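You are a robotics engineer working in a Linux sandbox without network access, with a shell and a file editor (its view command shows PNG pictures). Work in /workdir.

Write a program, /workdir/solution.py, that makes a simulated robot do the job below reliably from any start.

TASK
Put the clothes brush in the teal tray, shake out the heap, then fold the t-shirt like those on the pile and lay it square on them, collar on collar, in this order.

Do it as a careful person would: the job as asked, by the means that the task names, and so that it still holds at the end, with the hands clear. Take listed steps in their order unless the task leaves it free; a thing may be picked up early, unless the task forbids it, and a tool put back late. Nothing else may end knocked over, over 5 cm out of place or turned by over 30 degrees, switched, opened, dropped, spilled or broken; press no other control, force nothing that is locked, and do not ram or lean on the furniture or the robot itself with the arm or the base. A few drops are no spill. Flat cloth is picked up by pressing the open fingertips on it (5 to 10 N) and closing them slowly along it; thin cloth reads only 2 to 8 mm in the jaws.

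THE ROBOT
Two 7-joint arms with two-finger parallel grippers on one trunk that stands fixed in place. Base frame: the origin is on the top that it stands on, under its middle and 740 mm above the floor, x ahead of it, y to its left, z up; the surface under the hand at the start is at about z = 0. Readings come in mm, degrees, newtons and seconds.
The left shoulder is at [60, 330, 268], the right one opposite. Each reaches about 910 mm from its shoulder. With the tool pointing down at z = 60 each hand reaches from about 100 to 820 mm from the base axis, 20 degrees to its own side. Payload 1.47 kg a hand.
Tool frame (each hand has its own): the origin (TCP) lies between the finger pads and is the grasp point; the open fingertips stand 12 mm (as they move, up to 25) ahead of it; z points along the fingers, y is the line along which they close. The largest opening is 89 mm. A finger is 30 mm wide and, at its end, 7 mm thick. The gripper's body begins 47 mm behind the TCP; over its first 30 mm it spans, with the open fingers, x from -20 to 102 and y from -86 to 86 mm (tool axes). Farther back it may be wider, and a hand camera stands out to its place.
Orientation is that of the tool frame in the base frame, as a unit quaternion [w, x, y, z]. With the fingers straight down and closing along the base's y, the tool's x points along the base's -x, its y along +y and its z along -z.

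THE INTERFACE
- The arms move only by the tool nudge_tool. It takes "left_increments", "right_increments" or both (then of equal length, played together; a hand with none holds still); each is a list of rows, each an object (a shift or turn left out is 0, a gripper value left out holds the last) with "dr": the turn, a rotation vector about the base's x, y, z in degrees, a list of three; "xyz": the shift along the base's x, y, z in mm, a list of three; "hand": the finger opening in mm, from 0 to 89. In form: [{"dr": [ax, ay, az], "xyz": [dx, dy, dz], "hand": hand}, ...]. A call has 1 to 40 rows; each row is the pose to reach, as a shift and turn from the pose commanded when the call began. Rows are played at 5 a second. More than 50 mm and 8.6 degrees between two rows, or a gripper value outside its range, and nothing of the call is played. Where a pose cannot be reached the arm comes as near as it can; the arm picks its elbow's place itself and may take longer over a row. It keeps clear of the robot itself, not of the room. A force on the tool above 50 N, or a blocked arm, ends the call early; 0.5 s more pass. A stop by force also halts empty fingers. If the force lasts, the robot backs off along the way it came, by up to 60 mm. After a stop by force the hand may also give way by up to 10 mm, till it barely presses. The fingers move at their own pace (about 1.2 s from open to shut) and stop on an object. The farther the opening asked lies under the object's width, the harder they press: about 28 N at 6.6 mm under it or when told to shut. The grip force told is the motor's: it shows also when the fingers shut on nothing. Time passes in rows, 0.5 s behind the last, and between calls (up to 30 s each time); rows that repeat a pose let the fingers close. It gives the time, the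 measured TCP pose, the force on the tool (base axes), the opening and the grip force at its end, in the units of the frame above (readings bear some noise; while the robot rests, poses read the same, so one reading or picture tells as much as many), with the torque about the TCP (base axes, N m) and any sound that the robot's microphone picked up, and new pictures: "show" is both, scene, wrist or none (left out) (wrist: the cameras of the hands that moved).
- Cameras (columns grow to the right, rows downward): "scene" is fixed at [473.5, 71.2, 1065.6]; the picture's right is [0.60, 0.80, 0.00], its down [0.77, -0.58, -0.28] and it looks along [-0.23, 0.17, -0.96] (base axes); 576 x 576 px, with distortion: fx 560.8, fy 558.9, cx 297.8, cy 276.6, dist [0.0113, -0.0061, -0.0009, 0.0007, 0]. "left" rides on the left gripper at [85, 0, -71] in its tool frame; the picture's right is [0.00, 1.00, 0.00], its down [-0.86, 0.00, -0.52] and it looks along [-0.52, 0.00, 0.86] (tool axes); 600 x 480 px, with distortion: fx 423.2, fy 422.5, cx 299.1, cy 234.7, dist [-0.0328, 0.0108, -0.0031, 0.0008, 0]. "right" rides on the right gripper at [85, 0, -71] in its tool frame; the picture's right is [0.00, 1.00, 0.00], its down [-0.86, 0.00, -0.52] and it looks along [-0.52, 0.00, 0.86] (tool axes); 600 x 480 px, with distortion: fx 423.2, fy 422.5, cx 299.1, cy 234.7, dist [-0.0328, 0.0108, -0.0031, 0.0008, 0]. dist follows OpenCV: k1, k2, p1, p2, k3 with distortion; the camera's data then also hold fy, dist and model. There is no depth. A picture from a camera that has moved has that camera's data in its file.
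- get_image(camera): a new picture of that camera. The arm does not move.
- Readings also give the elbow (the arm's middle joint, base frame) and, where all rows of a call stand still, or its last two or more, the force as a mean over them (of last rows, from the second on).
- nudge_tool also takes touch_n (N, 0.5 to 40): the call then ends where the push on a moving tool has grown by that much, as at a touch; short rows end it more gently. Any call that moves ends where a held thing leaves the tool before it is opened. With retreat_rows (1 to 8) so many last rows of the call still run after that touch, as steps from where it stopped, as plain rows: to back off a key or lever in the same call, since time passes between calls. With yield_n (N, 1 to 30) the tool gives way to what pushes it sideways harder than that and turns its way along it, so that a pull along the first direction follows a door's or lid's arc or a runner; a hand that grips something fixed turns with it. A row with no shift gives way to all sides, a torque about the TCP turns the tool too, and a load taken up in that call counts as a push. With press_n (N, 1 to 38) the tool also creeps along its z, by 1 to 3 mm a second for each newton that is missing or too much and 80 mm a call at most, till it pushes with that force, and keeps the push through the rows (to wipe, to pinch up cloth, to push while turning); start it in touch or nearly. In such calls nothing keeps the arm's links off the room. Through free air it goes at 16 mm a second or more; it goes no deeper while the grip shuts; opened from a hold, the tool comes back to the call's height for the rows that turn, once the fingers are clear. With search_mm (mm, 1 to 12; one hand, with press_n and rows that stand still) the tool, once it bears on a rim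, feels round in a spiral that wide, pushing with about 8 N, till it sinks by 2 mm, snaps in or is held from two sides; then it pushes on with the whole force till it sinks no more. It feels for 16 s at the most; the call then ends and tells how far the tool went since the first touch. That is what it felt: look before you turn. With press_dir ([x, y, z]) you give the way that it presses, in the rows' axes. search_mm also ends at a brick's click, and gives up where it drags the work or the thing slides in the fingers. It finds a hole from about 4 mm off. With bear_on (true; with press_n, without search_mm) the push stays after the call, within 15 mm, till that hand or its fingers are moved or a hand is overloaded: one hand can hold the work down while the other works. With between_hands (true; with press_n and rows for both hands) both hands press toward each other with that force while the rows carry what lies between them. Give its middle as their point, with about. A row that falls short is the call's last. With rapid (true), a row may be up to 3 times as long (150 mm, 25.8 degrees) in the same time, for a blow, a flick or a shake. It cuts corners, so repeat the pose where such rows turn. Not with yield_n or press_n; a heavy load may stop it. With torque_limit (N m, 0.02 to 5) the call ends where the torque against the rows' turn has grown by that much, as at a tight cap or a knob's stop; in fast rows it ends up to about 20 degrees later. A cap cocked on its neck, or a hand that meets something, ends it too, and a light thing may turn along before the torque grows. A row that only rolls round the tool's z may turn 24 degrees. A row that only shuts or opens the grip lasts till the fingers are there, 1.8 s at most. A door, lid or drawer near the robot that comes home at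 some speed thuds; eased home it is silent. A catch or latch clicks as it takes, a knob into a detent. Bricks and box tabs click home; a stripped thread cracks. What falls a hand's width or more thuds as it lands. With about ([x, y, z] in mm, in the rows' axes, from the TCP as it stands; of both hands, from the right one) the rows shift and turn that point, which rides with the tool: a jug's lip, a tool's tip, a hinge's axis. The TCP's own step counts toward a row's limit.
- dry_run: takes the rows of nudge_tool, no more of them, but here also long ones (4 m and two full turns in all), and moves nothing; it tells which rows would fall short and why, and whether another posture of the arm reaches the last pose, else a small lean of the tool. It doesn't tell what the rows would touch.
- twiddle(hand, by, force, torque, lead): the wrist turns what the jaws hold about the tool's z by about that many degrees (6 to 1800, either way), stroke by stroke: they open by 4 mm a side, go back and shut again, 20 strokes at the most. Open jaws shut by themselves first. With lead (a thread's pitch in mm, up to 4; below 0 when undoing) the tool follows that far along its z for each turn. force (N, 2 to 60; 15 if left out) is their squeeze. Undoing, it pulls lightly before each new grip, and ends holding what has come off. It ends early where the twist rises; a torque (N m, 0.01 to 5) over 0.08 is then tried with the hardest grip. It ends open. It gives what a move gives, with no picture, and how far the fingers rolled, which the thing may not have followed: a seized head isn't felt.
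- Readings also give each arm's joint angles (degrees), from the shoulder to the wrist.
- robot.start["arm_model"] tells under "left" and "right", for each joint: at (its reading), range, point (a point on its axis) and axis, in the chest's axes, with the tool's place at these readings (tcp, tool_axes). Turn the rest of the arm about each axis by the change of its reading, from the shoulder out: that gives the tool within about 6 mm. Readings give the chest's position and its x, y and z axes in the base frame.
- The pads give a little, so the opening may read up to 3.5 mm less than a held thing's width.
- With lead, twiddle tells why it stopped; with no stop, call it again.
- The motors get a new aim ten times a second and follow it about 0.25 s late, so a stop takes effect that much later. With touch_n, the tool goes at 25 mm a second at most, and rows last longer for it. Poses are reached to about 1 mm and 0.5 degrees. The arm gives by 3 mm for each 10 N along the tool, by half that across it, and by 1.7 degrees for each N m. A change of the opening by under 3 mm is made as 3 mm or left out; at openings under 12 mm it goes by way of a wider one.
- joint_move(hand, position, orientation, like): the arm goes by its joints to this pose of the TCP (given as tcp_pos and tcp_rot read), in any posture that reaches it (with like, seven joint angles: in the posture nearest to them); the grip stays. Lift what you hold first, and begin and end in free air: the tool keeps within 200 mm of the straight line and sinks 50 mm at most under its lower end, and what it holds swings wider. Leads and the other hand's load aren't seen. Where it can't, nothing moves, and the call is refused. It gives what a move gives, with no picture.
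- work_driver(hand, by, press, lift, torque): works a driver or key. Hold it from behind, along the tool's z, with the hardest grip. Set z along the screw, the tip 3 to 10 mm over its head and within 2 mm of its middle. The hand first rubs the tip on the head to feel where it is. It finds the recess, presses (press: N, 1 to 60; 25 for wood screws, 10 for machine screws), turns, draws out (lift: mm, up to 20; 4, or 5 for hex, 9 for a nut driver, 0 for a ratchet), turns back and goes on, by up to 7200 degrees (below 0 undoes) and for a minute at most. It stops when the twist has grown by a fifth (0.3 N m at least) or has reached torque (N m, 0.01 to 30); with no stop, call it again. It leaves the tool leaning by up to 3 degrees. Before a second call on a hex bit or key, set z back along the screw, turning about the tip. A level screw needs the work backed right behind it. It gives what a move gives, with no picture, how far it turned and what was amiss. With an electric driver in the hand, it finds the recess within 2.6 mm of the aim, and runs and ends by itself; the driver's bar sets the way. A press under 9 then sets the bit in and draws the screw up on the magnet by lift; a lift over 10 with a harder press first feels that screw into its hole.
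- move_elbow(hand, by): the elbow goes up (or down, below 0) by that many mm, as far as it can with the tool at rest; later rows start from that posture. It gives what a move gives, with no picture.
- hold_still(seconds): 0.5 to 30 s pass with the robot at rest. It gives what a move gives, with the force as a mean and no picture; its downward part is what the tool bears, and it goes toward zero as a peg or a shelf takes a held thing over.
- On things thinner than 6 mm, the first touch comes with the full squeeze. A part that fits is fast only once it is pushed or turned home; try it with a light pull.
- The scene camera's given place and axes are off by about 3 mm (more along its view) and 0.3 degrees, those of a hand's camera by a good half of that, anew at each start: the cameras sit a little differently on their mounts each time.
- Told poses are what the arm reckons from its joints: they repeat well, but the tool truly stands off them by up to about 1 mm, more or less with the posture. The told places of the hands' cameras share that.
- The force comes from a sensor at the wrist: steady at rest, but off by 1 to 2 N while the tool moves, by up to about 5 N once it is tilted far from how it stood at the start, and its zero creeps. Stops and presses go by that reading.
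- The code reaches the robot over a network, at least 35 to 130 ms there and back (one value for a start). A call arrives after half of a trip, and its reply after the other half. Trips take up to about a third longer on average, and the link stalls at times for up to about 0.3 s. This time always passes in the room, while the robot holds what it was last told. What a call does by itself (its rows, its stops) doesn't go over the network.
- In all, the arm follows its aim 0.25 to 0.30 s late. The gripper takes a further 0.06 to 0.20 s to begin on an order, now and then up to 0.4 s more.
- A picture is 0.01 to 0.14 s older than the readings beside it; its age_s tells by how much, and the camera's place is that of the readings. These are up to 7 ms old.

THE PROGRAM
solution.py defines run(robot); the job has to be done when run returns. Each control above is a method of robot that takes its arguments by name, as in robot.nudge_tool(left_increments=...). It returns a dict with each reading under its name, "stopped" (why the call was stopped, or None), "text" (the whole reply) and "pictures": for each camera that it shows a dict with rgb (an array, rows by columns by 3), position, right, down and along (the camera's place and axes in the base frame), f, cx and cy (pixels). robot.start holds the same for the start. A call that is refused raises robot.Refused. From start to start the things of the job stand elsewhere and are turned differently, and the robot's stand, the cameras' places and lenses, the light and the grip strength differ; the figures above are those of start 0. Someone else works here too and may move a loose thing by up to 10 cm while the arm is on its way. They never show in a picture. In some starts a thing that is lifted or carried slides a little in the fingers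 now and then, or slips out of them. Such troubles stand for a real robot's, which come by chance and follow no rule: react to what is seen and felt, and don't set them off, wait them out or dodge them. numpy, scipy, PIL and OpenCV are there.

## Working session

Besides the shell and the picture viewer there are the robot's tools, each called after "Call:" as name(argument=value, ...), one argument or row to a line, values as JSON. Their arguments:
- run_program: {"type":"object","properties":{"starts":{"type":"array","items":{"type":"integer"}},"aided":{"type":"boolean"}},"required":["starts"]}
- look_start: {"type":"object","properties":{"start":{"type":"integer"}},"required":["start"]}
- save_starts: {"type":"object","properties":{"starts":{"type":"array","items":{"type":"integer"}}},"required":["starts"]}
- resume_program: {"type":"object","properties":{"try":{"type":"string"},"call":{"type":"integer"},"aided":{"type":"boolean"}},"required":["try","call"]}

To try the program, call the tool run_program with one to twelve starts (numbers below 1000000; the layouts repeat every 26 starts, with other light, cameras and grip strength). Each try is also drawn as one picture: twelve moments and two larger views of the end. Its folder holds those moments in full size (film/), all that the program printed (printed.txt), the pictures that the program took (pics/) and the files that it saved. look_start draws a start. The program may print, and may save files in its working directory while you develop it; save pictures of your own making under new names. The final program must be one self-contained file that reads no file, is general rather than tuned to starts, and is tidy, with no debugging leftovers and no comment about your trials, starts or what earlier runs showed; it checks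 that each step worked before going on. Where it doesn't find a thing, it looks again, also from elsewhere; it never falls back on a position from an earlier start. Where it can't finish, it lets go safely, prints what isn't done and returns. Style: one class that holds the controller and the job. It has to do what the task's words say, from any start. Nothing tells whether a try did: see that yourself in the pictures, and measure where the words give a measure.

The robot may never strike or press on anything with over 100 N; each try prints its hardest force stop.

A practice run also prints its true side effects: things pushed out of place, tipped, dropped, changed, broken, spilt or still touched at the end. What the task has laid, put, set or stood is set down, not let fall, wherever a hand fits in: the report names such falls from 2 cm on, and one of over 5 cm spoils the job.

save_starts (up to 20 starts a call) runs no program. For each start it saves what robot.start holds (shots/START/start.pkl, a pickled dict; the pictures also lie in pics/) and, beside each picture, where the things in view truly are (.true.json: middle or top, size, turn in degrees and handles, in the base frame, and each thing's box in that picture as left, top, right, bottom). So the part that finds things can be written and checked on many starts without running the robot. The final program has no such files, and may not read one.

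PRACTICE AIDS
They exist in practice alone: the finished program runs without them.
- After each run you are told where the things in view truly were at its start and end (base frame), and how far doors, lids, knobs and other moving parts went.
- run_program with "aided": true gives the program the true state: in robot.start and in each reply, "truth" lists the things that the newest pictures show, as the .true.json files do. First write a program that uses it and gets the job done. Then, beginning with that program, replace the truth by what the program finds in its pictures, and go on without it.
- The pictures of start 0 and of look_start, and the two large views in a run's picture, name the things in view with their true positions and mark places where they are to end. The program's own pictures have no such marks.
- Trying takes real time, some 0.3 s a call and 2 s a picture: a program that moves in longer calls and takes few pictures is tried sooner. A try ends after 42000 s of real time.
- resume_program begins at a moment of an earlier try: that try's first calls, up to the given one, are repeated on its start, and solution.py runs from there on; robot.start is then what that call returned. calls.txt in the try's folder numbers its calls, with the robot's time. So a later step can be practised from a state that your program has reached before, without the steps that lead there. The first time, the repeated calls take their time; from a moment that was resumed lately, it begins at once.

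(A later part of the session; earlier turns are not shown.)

```bash
cd /workdir && sed -n 800,1130p solution.py
```

```text
            self.move(each(z=200), each(step=80, hold=1, at=pair(airing_place(90), 90, span), z=490))
            span = self.stretch(90, span)
            if span > 430:            # two far ends, not a fold
                break
        self.lay(span)

    def stretch(self, angle, span):
        """Draw the raised hands apart until the cloth between them is taut; return their span."""
        while True:
            self.check_hold()
            pull = (self.force("right") - self.force("left"))[:2] @ direction(angle) / 2
            if pull > 1.8 or span > 600:
                return span - min(6 + 3 * pull, 25)
            span += 30 if pull < 0.5 else 18
            self.move(each(at=pair(airing_place(angle), angle, span)))

    def lay(self, span, middle=-20, near=None):
        """Shake what both hands hold and draw it onto the table over the far edge."""
        beside = 330 - span / 2 - abs(middle)
        near = near or max(195, 60 + np.sqrt(max(215 ** 2 - beside ** 2, 0)))

        def at(x, z, step, hold=0):
            return each(step=step, hold=hold, at=pair((x, middle), 90, span), z=z)

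        self.move(at(470, 510, 140), at(350, 470, 140, 1), at(470, 510, 140, 1), at(350, 470, 140, 1),
                  at(600, 490, 70), at(680, 440, 60), at(680, 230, 70, 1), at(near + 170, 95, 55), at(near, 7, 40))
        self.release((-1, 0))

    def lay_sideways(self, span, angle, end):
        """Lay what both hands hold along the table, so that the held edge runs away from the robot."""
        way = -1 if angle > 90 else 1

        def at(y, z, step):
            return each(step=step, at=pair((385, way * y), angle, span), z=z)

        self.move(at(-250, 490, 60), at(end - 130, 150, 55), at(end, 7, 40))
        self.release((0, way))

    def lift_edge(self, mask, ends, angle):
        """Pinch an edge's ends (per hand), raise it, turn it to this angle and stretch it.

        Returns the hands' span, or None if the arms cannot do it; then nothing has moved.
        """
        points = {h: grip_point(mask, ends[h]) for h in HANDS}
        line = points["left"] - points["right"]
        inward = left_of(line) * np.sign(left_of(line) @ (GRID[mask].mean(0) - points["left"]))
        lines = {h: level_line(h, points[h], inward) for h in HANDS}
        held = {h: points[h] + 14 * lines[h] for h in HANDS}
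        middle, line = (held["left"] + held["right"]) / 2, held["left"] - held["right"]
        turn, span = wrap(angle - heading(line)), np.linalg.norm(line)
        yaws = choose_yaws(held, lines, turn, pair((250, -20), angle, span))
        raising = [each(step=80, at=pair(middle + k * (airing_place(angle) - middle), angle - (1 - k) * turn, span),
                        z=130 + 360 * k, yaw={h: yaws[h] + k * turn for h in HANDS}) for k in np.linspace(0, 1, 5)]
        if span < 160 or not self.can_reach(*self.approach(held, lines, yaws), *raising):
            return None
        self.pinch(held, lines, yaws)
        self.move(*raising, each(hold=1))
        self.untwist(100)
        return self.stretch(angle, span)

    def regrasp(self, mask, frame, face_up, name, ends):
        """Lift the shirt by this edge and lay it down again; return how, or None if out of reach.

        It comes to lie face down by its hem only with its left side in the left hand. If the hands
        cannot take it so, it is laid sideways, from where they can take it either way round.
        """
        ways = assignments(ends)
        for way in ways:
            if name == "side" or (in_frame(frame, way["left"])[1] > 0) != face_up:
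                if span := self.lift_edge(mask, way, 90):
                    self.lay(span, *{"hem": (0, 175), "shoulders": (0, 160), "side": ()}[name])
                    return name
        for way in ways:
            angle = 180 if way["left"][0] < way["right"][0] else 0
            if name != "side" and (span := self.lift_edge(mask, way, angle)):
                self.lay_sideways(span, angle, 175 if name == "hem" else 215)
                return "sideways" if name == "hem" else name
        return None

    def unroll_cuffs(self, frame, hands):
        """Pass the fingers just over the sleeve on each hand's side, to push its turned-back cuff out."""
        starts = {h: from_frame(frame, 362, SIDE[h] * 105) for h in hands}
        ends = {h: from_frame(frame, 336, SIDE[h] * 255) for h in hands}
        yaws = choose_yaws(starts, {h: left_of(frame[1]) for h in hands})
        self.move(each(hands, 100, at=starts, z=108, yaw=yaws, opening=16), each(hands, 40, z=28), each(hands, 12, z=8))
        self.move(each(hands, 20, at=ends), touch=5)
        self.move(each(hands, 40, z=90))

    def spread_out(self):
        """Shake out the heap and regrasp the shirt until it lies open; return its mask and frame."""
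        done, regrasps, cuff_tries = [None], 0, 0
        for count in range(self.ROUNDS):
            view, mask = self.look()
            frame = match_shirt(view, mask)
            face_up, late = shows_front(view, mask, frame), self.reading["t"] > self.LAST_CALL
            edges = sorted(clear_edges(mask, frame),
                           key=lambda edge: edge[0] + 25 * (edge[1] == done[-1] and edge[0] > 5))
            cuffs = {}
            if self.shaken and not face_up and lies_open(view, mask, frame, max(1, 0.6 + count / 10)):
                cuffs, regrasps, cuff_tries = turned_cuffs(view, mask, frame), 0, cuff_tries + 1
                if not cuffs or cuff_tries > 3 or count > self.ROUNDS - 5 or late:
                    return mask, frame
            if self.reading["t"] > self.LAST_CALL + 150:
                break
            if cuffs or done[-2:] == ["hem", "hem"]:    # a lay by the shoulders draws out pleats, and turns cuffs up
                edges.sort(key=lambda edge: edge[1] != "shoulders")
            try:
                if cuffs and all(cuffs.values()) and done[-1] != "cuffs":
                    self.unroll_cuffs(frame, list(cuffs))
                    done.append("cuffs")
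                    continue
                ways = (self.regrasp(mask, frame, face_up, name, ends)
                        for doubt, name, ends in edges if self.shaken and doubt < 80 and regrasps < 6)
                done.append(next(filter(None, ways), None))
                regrasps += 1
                if not done[-1]:
                    self.shake_out(mask)
                    self.shaken, regrasps = True, 0
            except RuntimeError:
                self.let_go()
        raise RuntimeError("the t-shirt does not lie open")

    # ------------------------------------------------------------ folding

    def turn_over(self, held, inward, ways, landings, rise, **pinch):
        """Pinch these points, carry each its way inward in an arc, and stroke it flat there."""
        lines = {h: inward for h in held}
        self.pinch(held, lines, choose_yaws(held, lines), **pinch)
        self.move(*[each(held, 45, at={h: held[h] + inward * ways[h] / 2 * (1 - np.cos(angle)) for h in held},
                         z={h: landings[h] + 0.38 * ways[h] * np.sin(angle) for h in held})
                    for angle in np.radians((35, 70, 105, 140, 165, 180))])
        self.release(inward, held, 38, rise)

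    def fold_in(self, mask, frame, side, tips, landings):
        """Fold the cloth at these points of its edge (per hand) in to the pile's width."""
        inward = -side * left_of(frame[1])
        held = {h: grip_point(mask, tip) + 14 * inward for h, tip in tips.items()}
        for hand in held:
            while np.linalg.norm(held[hand] - SHOULDER[OTHER[hand]][:2]) < 203:   # clear of the other arm's foot
                held[hand] = held[hand] + 3 * frame[1]
        ways = {}
        for hand in held:
            along, across = in_frame(frame, held[hand])
            width = self.pile["width"] + (7 if along > 150 else -7)     # the hem is to hide under the shoulders
            ways[hand] = max(2 * side * across - width - landings[hand] / 4, 20)
        self.turn_over(held, inward, ways, landings, 2)

    def fold_sides(self, mask, frame):
        """Fold both sides in, sleeves and all; return the mask of the strip."""
        for hand, landing in zip(HANDS, (13, 18)):
            side, other = SIDE[hand], OTHER[hand]
            tips = {hand: outermost(mask, frame, side, 300, 440),
                    other: from_frame(frame, *HEM_CORNER * (1, side) + (-8, side * 8))}
            self.fold_in(mask, frame, side, tips, {hand: landing, other: 12})
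            _, mask = self.look()
        for hand in HANDS * 2:
            tip = outermost(mask, frame, SIDE[hand], 0, 500)
            if abs(in_frame(frame, tip)[1]) > self.pile["width"] / 2 + 23:
                self.fold_in(mask, frame, SIDE[hand], {hand: tip}, {hand: 14})
                _, mask = self.look()
        self.check_sides(mask, frame)
        return mask

    def check_sides(self, mask, frame):
        """The upper half, which will show, must have the pile's width, with the collar in the middle."""
        sides = profile(in_frame(frame, GRID[mask]), 0, range(280, 430, 20)) * (-1, 1)
        error = abs(sides - self.pile["width"] / 2 - 2).max()
        if not error < 20 + self.leeway:
            raise RuntimeError("the t-shirt's sides are not folded straight")

    def fold_in_half(self, mask, frame):
        """Lay the hem on the shoulders."""
        cloth = in_frame(frame, GRID[mask])
        right, left = np.nanmedian(profile(cloth, 0, (20, 30, 40)), 0)
        middle, half = (left + right) / 2, max((left - right) / 2 - 31, 74)
        stations = {h: middle + SIDE[h] * half for h in HANDS}
        hem = np.nanmedian(profile(cloth, 1, range(-70, 71, 14))[:, 0])
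        edges = {h: profile(cloth, 1, [stations[h]], 12)[0, 0] for h in HANDS}
        if not all(abs(edge) < 50 for edge in edges.values()):
            raise RuntimeError("the hem is not where it was laid")
        grips = {h: max(edges[h], hem) + 26 for h in HANDS}
        self.turn_over({h: from_frame(frame, grips[h], stations[h]) for h in HANDS}, frame[1],
                       {h: COLLAR + 10 + (edges[h] + hem) / 2 - 2 * grips[h] for h in HANDS},
                       {h: 19 for h in HANDS}, 4, top=6, opening=44)

    # ------------------------------------------------------------ stacking

    def plan_grips(self, frame):
        """Check the folded shirt; return the places by its fold where the hands are to hold it."""
        _, mask = self.look()
        self.check_sides(mask, frame)
        cloth = in_frame(frame, GRID[mask])
        right, left = np.median(profile(cloth, 0, range(280, 430, 15)), 0)
        middle, half = (left + right) / 2, max((left - right) / 2 - 26, 76)
        stations = middle + np.array([half, -half])
        folds = profile(cloth, 1, stations, 10)[:, 0]
        if not (abs(folds - 258).max() < 22 + self.leeway and abs(folds[0] - folds[1]) < 24 + self.leeway):
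            raise RuntimeError("the t-shirt is not folded in half squarely")
        return {h: np.array([fold + 32, station]) for h, fold, station in zip(HANDS, folds, stations)}

    def scoop(self, held, up, yaws, opening=46):
        """Rest one fingertip of each hand on the folded shirt and bring the other up to it from below."""
        def leg(gap, step, rise=0, **more):
            slope = min(np.degrees(np.arcsin(9.5 / (gap + 7))), 14)
            run, fall = direction(slope)
            z = max(8, (gap + 7) * fall - 1.5) - gap / 2 * fall - (gap - 18) ** 2 / 440
            return each(step=step, at={h: held[h] - up * gap / 2 * run for h in HANDS}, z=z + rise, yaw=yaws,
                        lean=slope * up * (1 - rise / 120), **more)

        self.move(leg(opening, 100, 120, opening=opening), leg(opening, 40, 30), leg(opening, 15, 3), leg(opening, 15))
        self.move(*[leg(gap, 15, opening=gap) for gap in range(opening - 6, 11, -6)], leg(7, 15, opening=0, hold=2))
        self.check_hold()

    def stack(self, frame):
        """Lift the folded shirt by its fold and lay it face up on the pile, collar end first."""
        grips = self.plan_grips(frame)
        self.find_pile()
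        up, axis = frame[1], self.pile["axis"]
        depths = {h: COLLAR - grips[h][0] for h in HANDS}
        centre = np.mean([*grips.values()], 0)
        start = self.pile["middle"] - axis * (COLLAR - centre[0] + 9) / 2

        def over_mat(level, height):
            return each(step=40, at={h: from_frame(frame, COLLAR - level * depths[h], grips[h][1]) for h in HANDS},
                        z={h: 12 + height * depths[h] for h in HANDS}, lean=11 * level * up)

        def over_pile(level, height, step, ahead=0, above=0, **more):
            places = {h: from_frame((start, axis), level * depths[h] + ahead, grips[h][1] - centre[1]) for h in HANDS}
            leans = {h: np.linalg.norm(lean_to_reach(h, np.r_[places[h], PILE_TOP + above])) for h in HANDS}
            return each(step=step, at=places, yaw={h: yaws[h] + turn for h in HANDS},
                        z={h: PILE_TOP + height * depths[h] + above + level * leans[h] / 4 for h in HANDS}, **more)

        held, turn = {h: from_frame(frame, *grips[h]) for h in HANDS}, wrap(heading(axis) - heading(up))
        yaws = choose_yaws(held, {h: up for h in HANDS}, turn, pair(start, heading(left_of(axis)), 160))
        self.scoop(held, up, yaws)
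        self.move(over_mat(0.94, 0.2), over_mat(0.6, 0.68), over_mat(0.15, 0.95), over_mat(0.05, 1.3))
        self.check_hold()
        self.stacked = True
        self.move(over_pile(0, 1, 40, -22, 40, hold=3))
        self.check_hold()
        self.move(over_pile(0, 1, 20, -22, -12), over_pile(0.5, 0.58, 30), over_pile(0.7, 0.38, 30),
                  over_pile(1, 0, 15, -22, 36))
        self.move(over_pile(1, 0, 7, -2, 36, opening=40), over_pile(1, 0, 12, 24, 28), over_pile(1, 0, 35, 24, 80))

    def press_on_stack(self, spots):
        """Press lightly on the top shirt at these spots (per hand) of the pile's frame."""
        places = {h: from_frame(self.pile["frame"], *spots[h]) for h in spots}
        leans = {h: np.linalg.norm(lean_to_reach(h, np.r_[places[h], PILE_TOP])) for h in spots}
        yaws = choose_yaws(places, {h: self.pile["axis"] for h in spots})
        self.move(each(spots, 100, at=places, z={h: min(self.aim[h][2], 190) for h in spots}, yaw=yaws, opening=30),
                  each(spots, 40, z=PILE_TOP + 45), each(spots, 12, z={h: PILE_TOP + 14 + leans[h] / 4 for h in spots}))
        self.move(each(spots, z=self.feel_down(spots, 4, PILE_TOP + 3)))

    def pat_flat(self):
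        """Pat the top shirt along its sides and its middle, so that its humps give way."""
        for along in (85, 30, -25, -70):
            self.press_on_stack({h: (along, SIDE[h] * 72) for h in HANDS})
            self.move(each(step=40, z=PILE_TOP + 80))
        self.watch({"right": (370, -100)}, 350)
        for along in (60, 0):
            self.press_on_stack({"left": (along, 0)})
            self.move(each(["left"], 40, z=PILE_TOP + 80))

    def nudge_stack(self, shift):
        """Press on the top shirt with both hands and draw it by this shift, given in the pile's frame."""
        self.press_on_stack({h: (-55 if shift[0] < -6 else 75, SIDE[h] * 72) for h in HANDS})
        ends = {h: from_frame((self.aim[h][:2], self.pile["axis"]), *shift + 4 * unit(shift)) for h in HANDS}
        self.move(each(step=9, at=ends), each(step=35, z=PILE_TOP + 80))

    def square_up(self):
        """Pat the shirt flat, bring its print over the pile's, and check that it lies smooth and square."""
        frame = self.pile["frame"]
        with contextlib.suppress(RuntimeError):
            self.pat_flat()
        for nudges_left in (2, 1, 0):
            self.watch({"right": (370, -100)}, 350)
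            view = top_view(self.watch_from_above(frame[0]), PILE_TOP + 16)
            mask = blobs(morph(cloth_mask(view), cv2.MORPH_OPEN, 8))[0]
            shift = in_frame((print_middle(view, mask), frame[1]), self.pile["print"]) - (10, 0)
            if not (nudges_left and 7 < np.linalg.norm(shift) < 60):
                break
            self.nudge_stack(shift)
        cloth = in_frame(frame, GRID[mask])
        spill = (abs(cloth) - (self.pile["length"] / 2, self.pile["width"] / 2)).max()
        sides, ends = (abs(profile(cloth, axis, range(-90, 91, 10))).T for axis in (0, 1))
        askew = np.max([rim.max() - np.median(rim) for rim in (*sides, *ends)])
        sticking_out = np.max([bulge(rim) for rim in sides])
        if not (np.all([spill, askew, sticking_out, *abs(shift)] < self.leeway + np.array([29, 15, 8, 15, 15]))
                and creased(view, mask, frame, -5, 100, 85) < 1.5):
            raise RuntimeError("the t-shirt does not lie neat and square on the pile")

    def take_back(self):
        """Bring the shirt back from the pile to the mat, unless a part of it lies there."""
        try:
            self.look()
        except RuntimeError:
            self.stand_aside(["right"])
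            self.pinch_corner("left", from_frame(self.pile["frame"], -40, -30), self.pile["axis"], PILE_TOP + 16)
            self.let_go()

    def fold_and_stack(self):
        for attempt in range(self.ATTEMPTS):
            try:
                if self.stacked:
                    self.take_back()
                mask, frame = self.spread_out()
                self.stacked = False
                self.leeway = 3 * attempt + 100 * (attempt == self.ATTEMPTS - 1 or self.reading["t"] > self.LAST_CALL)
                self.fold_in_half(self.fold_sides(mask, frame), frame)
                self.stack(frame)
                self.leeway = 3 * attempt
                return self.square_up()
            except RuntimeError:
                if attempt == self.ATTEMPTS - 1 or self.reading["t"] > self.LAST_CALL:
                    raise
                self.let_go()

    def run(self):
        steps = [("put the brush in the tray", self.put_brush_away),
                 ("shake out the t-shirt, fold it and lay it on the pile", self.fold_and_stack)]
        for number, (_, step) in enumerate(steps):
            try:
                step()
            except (RuntimeError, ValueError, self.robot.Refused) as trouble:
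                self.let_go()
                print(f"Not done: {'; '.join(name for name, _ in steps[number:])} ({trouble})")
                return


def run(robot):
    ShirtFolder(robot).run()
```

```bash
cd /workdir && ls; ls src; cat mkfinal.py; cat mk.sh; cat mkx.sh; cat tv.py; tail -45 runs/028_start140/calls.txt | cut -c1-220
```

```text
__pycache__
base.py
exp.py
exp005.py
fake.py
fv.py
kin.py
mk.sh
mkfinal.py
mkx.sh
mock.py
pics
rd.py
runs
shots
solution.py
src
src_v1
src_v2
src_v3
src_v4
src_v5
src_v6
src_v7
src_v8
src_v9
src_v9a
start0
sv.py
sv2.py
t1.py
t10.py
t11.py
t12.py
t13.py
t14.py
t15.py
t16.py
t17.py
t18.py
t19.py
t2.py
t20.py
t21.py
t22.py
t23.py
t24.py
t25.py
t26.py
t27.py
t28.py
t29.py
t3.py
t30.py
t31.py
t32.py
t33.py
t34.py
t35.py
t36.py
t37.py
t38.py
t39.py
t4.py
t5.py
t6.py
t7.py
t8.py
t9.py
tf.py
tfit.py
tk.py
tm.py
tmp
tools.py
tp.py
tv.py
a_head.py
b_see.py
c_job.py
d_dev.py
e_var.py
x_back.py
x_exp.py
x_half.py
x_pat.py
"""solution.py = the sources without the development notes"""
import re
s=''.join(open('/workdir/src/%s.py'%n).read() for n in ('a_head','b_see','c_job'))
s=s.replace('    def note(self, *words):\n        pass\n\n','')
s=re.sub(r'except RuntimeError as trouble:\n\s+self\.note\("trouble", trouble\)\n','except RuntimeError:\n',s)
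s=re.sub(r'^ +self\.note\(.*\)\n','',s,flags=re.M)
s=re.sub(r'view, mask = self\.look\(\)\n(?=( +for hand in HANDS \* 2| +self\.check_sides))','_, mask = self.look()\n',s)
assert 'note' not in s
open('/workdir/solution.py','w').write(s)
cd /workdir && cat src/a_head.py src/b_see.py src/c_job.py src/d_dev.py src/e_var.py > solution.py
cd /workdir && cat src/a_head.py src/b_see.py src/c_job.py src/d_dev.py src/x_half.py > solution.py && echo "STATE=$1; VAR=dict($2)" >> solution.py && python3 -c "import solution"
import sys,glob,json,os,time; sys.path.insert(0,'/workdir')
exec(open('/workdir/src/a_head.py').read()+open('/workdir/src/b_see.py').read())
from tools import montage,loadpic,looks
def show(view,x0=60,x1=660,y0=-420,y1=340,scale=1.0):
    im=np.clip(np.exp(np.nan_to_num(view,nan=-5))*140,0,255).astype(np.uint8)[...,::-1].copy(); return im
def px(p): return tuple(int(round(v)) for v in (np.asarray(p)-CORNER)/CELL)
def crop(im,x0=60,x1=660,y0=-420,y1=340):
    a,b=px((x0,y0)),px((x1,y1)); return np.ascontiguousarray(im[a[1]:b[1],a[0]:b[0]].transpose(1,0,2)[::-1,::-1])
89 215.5 s nudge_tool
90 218.8 s nudge_tool
91 221.1 s nudge_tool
92 224.0 s nudge_tool
93 226.1 s nudge_tool
94 229.2 s nudge_tool
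95 231.1 s nudge_tool
96 232.0 s nudge_tool
97 232.9 s nudge_tool
98 234.3 s nudge_tool
99 236.1 s nudge_tool
100 237.0 s nudge_tool
101 237.9 s nudge_tool
102 238.7 s nudge_tool
103 240.0 s nudge_tool
104 241.6 s nudge_tool
105 242.6 s nudge_tool
106 243.5 s nudge_tool
107 244.7 s nudge_tool
108 246.4 s nudge_tool
109 247.2 s nudge_tool
110 248.1 s nudge_tool
111 249.0 s nudge_tool
112 250.2 s nudge_tool
113 252.5 s nudge_tool
114 254.4 s nudge_tool
115 255.3 s nudge_tool
116 256.1 s nudge_tool
117 257.0 s nudge_tool
118 258.1 s nudge_tool
119 259.8 s nudge_tool
120 260.6 s nudge_tool
121 261.5 s nudge_tool
122 262.7 s nudge_tool
123 264.2 s nudge_tool
124 266.1 s nudge_tool
125 267.6 s nudge_tool
126 270.7 s nudge_tool
127 271.7 s nudge_tool
128 272.6 s nudge_tool
129 273.5 s nudge_tool
130 275.8 s nudge_tool
131 278.1 s nudge_tool
132 280.1 s nudge_tool
133 281.6 s nudge_tool
```

```bash
cd /workdir && ALL=1 python3 t39.py 2 2.2 runs/028_start140; cp tmp/m.png tmp/a140.png; python3 t30.py 4 1.2 1 runs/028_start140 runs/028_start138 runs/028_start136; cp tmp/m.png tmp/b140.png; ALL=1 python3 t39.py 6 0.9 runs/028_start* ; cat src/d_dev.py; cat src/e_var.py; cat src/x_pat.py
```

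```text
140 true box 245x217 size 235x210 edges [ 18.   8.  -6. -10.] out [3. 7. 5. 2.] print [73. -2.] turn 6 crease 0.0
140 true box 246x219 size 232x212 edges [ 16.   4.  -6. -10.] out [6. 7. 6. 2.] print [66. -4.] turn 9 crease 0.0
131 true box 240x214 size 228x209 edges [10. -6. -3. -9.] out [11.  2.  2.  4.] print [59. -5.] turn -1 crease 0.0
136 true box 245x224 size 234x213 edges [11.  1. -7. -9.] out [10.  1.  4.  7.] print [62. -3.] turn -4 crease 0.0
138 true box 243x230 size 231x218 edges [12. -1. -2.  1.] out [10.  2.  3.  9.] print [65. -7.] turn -5 crease 0.0
140 true box 245x217 size 235x210 edges [ 18.   8.  -6. -10.] out [3. 7. 5. 2.] print [73. -2.] turn 6 crease 0.0
140 true box 246x219 size 232x212 edges [ 16.   4.  -6. -10.] out [6. 7. 6. 2.] print [66. -4.] turn 9 crease 0.0
141 true box 244x221 size 230x205 edges [15.  1.  1. -8.] out [12.  2.  2. 14.] print [66. -4.] turn 0 crease 0.0
141 true box 242x217 size 230x208 edges [13. -1.  1. -6.] out [10.  3.  3.  7.] print [59. -4.] turn -6 crease 0.0
144 seen box 246x214 size 232x204 edges [  1. -11.   6.  -6.] out [10.  4.  6.  4.] print [50. -8.] turn -2 crease 0.0
144 seen box 246x210 size 234x204 edges [ 5. -5.  6. -6.] out [10.  2.  4.  2.] print [59. -7.] turn -2 crease 0.0
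145 true box 244x214 size 234x208 edges [ 4. -6.  2. -6.] out [8. 2. 2. 4.] print [47. -0.] turn -1 crease 0.0
145 true box 248x216 size 236x208 edges [10.  2. -0. -8.] out [8. 4. 2. 6.] print [61. -3.] turn -1 crease 0.0
147 true box 246x213 size 231x205 edges [12. -1.  9. -1.] out [12.  3.  2.  5.] print [62.  9.] turn -1 crease 0.0
147 true box 245x216 size 231x208 edges [12. -1.  6. -1.] out [12.  2.  3.  5.] print [63.  0.] turn 0 crease 0.0
149 true box 239x224 size 229x213 edges [14. -0.  0. -2.] out [8. 1. 6. 6.] print [69. -1.] turn -1 crease 0.0
151 true box 241x212 size 225x208 edges [12. -8.  2. -5.] out [13.  4.  2.  2.] print [56. -3.] turn 0 crease 0.0
153 true box 244x212 size 232x208 edges [14.  2.  8.  0.] out [8. 4. 2. 2.] print [68.  0.] turn -3 crease 0.0
155 true box 251x218 size 235x211 edges [10.  0.  4. -0.] out [13.  4.  3.  4.] print [58.  6.] turn 2 crease 0.0
155 true box 248x222 size 234x212 edges [12.  2.  0. -3.] out [11.  3.  4.  7.] print [61. -0.] turn 1 crease 0.0


# ================================================================ development only
import os, time, traceback, pickle
class Spy:
    def __init__(s, robot, dev): s.r=robot; s.dev=dev; s.start=robot.start; s.Refused=robot.Refused; s.n=0
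    def shot(s,c='left'):
        p=s.get_image(camera=c)['pictures'][c]; cv2.imwrite('f%03d_%s.jpg'%(s.n,c[0]),np.asarray(p['rgb'])[...,::-1])
    def __getattr__(s, name):
        def call(**kw):
            if time.time()-s.dev.t0>s.dev.CAP: raise TimeoutError
            if s.dev.film and kw.get('show')=='none': kw['show']='wrist'
            r=getattr(s.r,name)(**kw); s.n+=1
            if s.dev.film and name=='nudge_tool':
                for c,p in r['pictures'].items(): cv2.imwrite('f%03d_%s.jpg'%(s.n,c[0]),np.asarray(p['rgb'])[...,::-1])
            with open('text.txt','a') as f: print('#',s.n,name,'\n',r['text'],file=f)
            return r
        return call
class Dev(ShirtFolder):
    CAP=14500; film=False
    def __init__(s, robot):
        s.f=open('log.txt','w'); s.t0=time.time(); s.k=0
        super().__init__(Spy(robot,s))
    def fold_sides(s,*a): s.film=True; return super().fold_sides(*a)
    def take_back(s): s.film=False; return super().take_back()
    def note(s, what, *a):
        if what=='state': view,mask,frame=a[0],a[1],a[-1]; a=(*a,int(shows_front(view,mask,frame)),[round(misfit(mask,frame,[l])) for l in (HEM_LINE,SIDE_LINE,COLLAR_LINE)],round(creased(view,mask,frame,30,430,135),1),round(creased(view,mask,frame,0,80,172),1))
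        r=s.reading; truth=[t for t in r.get('truth',[]) if 't-shirt' in t['name']]
        if a and isinstance(a[0],np.ndarray) and a[0].ndim==3:
            view,mask,pts=a[:3]; a=a[3:]; s.k+=1
            pickle.dump(dict(what=what,call=s.robot.n,t=r['t'],view=view.astype(np.float16),mask=mask,pts=pts,rest=a,truth=truth,pile=s.pile),open('v%02d.pkl'%s.k,'wb')); a=('v%02d'%s.k,*a)
        def fmt(x):
            if isinstance(x,(tuple,list)): return '('+' '.join(map(fmt,x))+')'
            if isinstance(x,np.ndarray): return str(np.round(x,2 if abs(x).max()<2 else 0).tolist()).replace('.0,',',').replace('.0]',']').replace(' ','')
            return '%.1f'%x if isinstance(x,float) else str(x)
        print('#%d %.0f/%.0f'%(s.robot.n,r['t'],time.time()-s.t0),what,*map(fmt,a),'|',*['%s %s o%.1f Fz%.1f'%(h[0],fmt(s.pose(h)[:3]),r[h+'_opening'],s.force(h)[2]) for h in HANDS],file=s.f,flush=True)
        if truth: print(s.robot.n,what,truth,file=open('truth.txt','a'))
        if what in ('lifted','above','down') : s.robot.shot('scene')
def run(robot):
    j=Dev(robot); n=int(os.getcwd().split('start')[-1])
    try: variant(j,n); j.run()
    except TimeoutError: print('timeout',file=j.f,flush=True)
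    except Exception: traceback.print_exc(file=j.f); j.f.flush(); print('exception')
def variant(j,n):
    if os.environ.get('MOCKFLAT'):
        def flat():
            view,mask=j.look(); frame=match_shirt(view,mask); j.unroll_cuffs(frame,HANDS); j.look(); j.unroll_cuffs(frame,['right']); view,mask=j.look(); return mask,frame
        j.spread_out=flat
        j.check_sides=lambda *a: None
        j.ATTEMPTS=1


def run(robot):
    j=Dev(robot); frame,j.pile=pickle.load(open('/workdir/tmp/state107.pkl','rb')); j.shaken=True
    j.unloaded={h:np.array(robot.start[h+'_force']) for h in HANDS}
    try:
        view=top_view([robot.start['pictures'][h] for h in HANDS],5); mask=blobs(cloth_mask(view)&(GRID[...,1]<300))[0]
        j.fold_in_half(mask,frame); j.stack(frame); j.watch_from_above; j.square_up()
        j.nudge_stack(np.array([-9.,-4])); j.pat_flat=lambda:None; j.square_up()
    except Exception: traceback.print_exc(file=j.f); j.f.flush(); print('exception')
```

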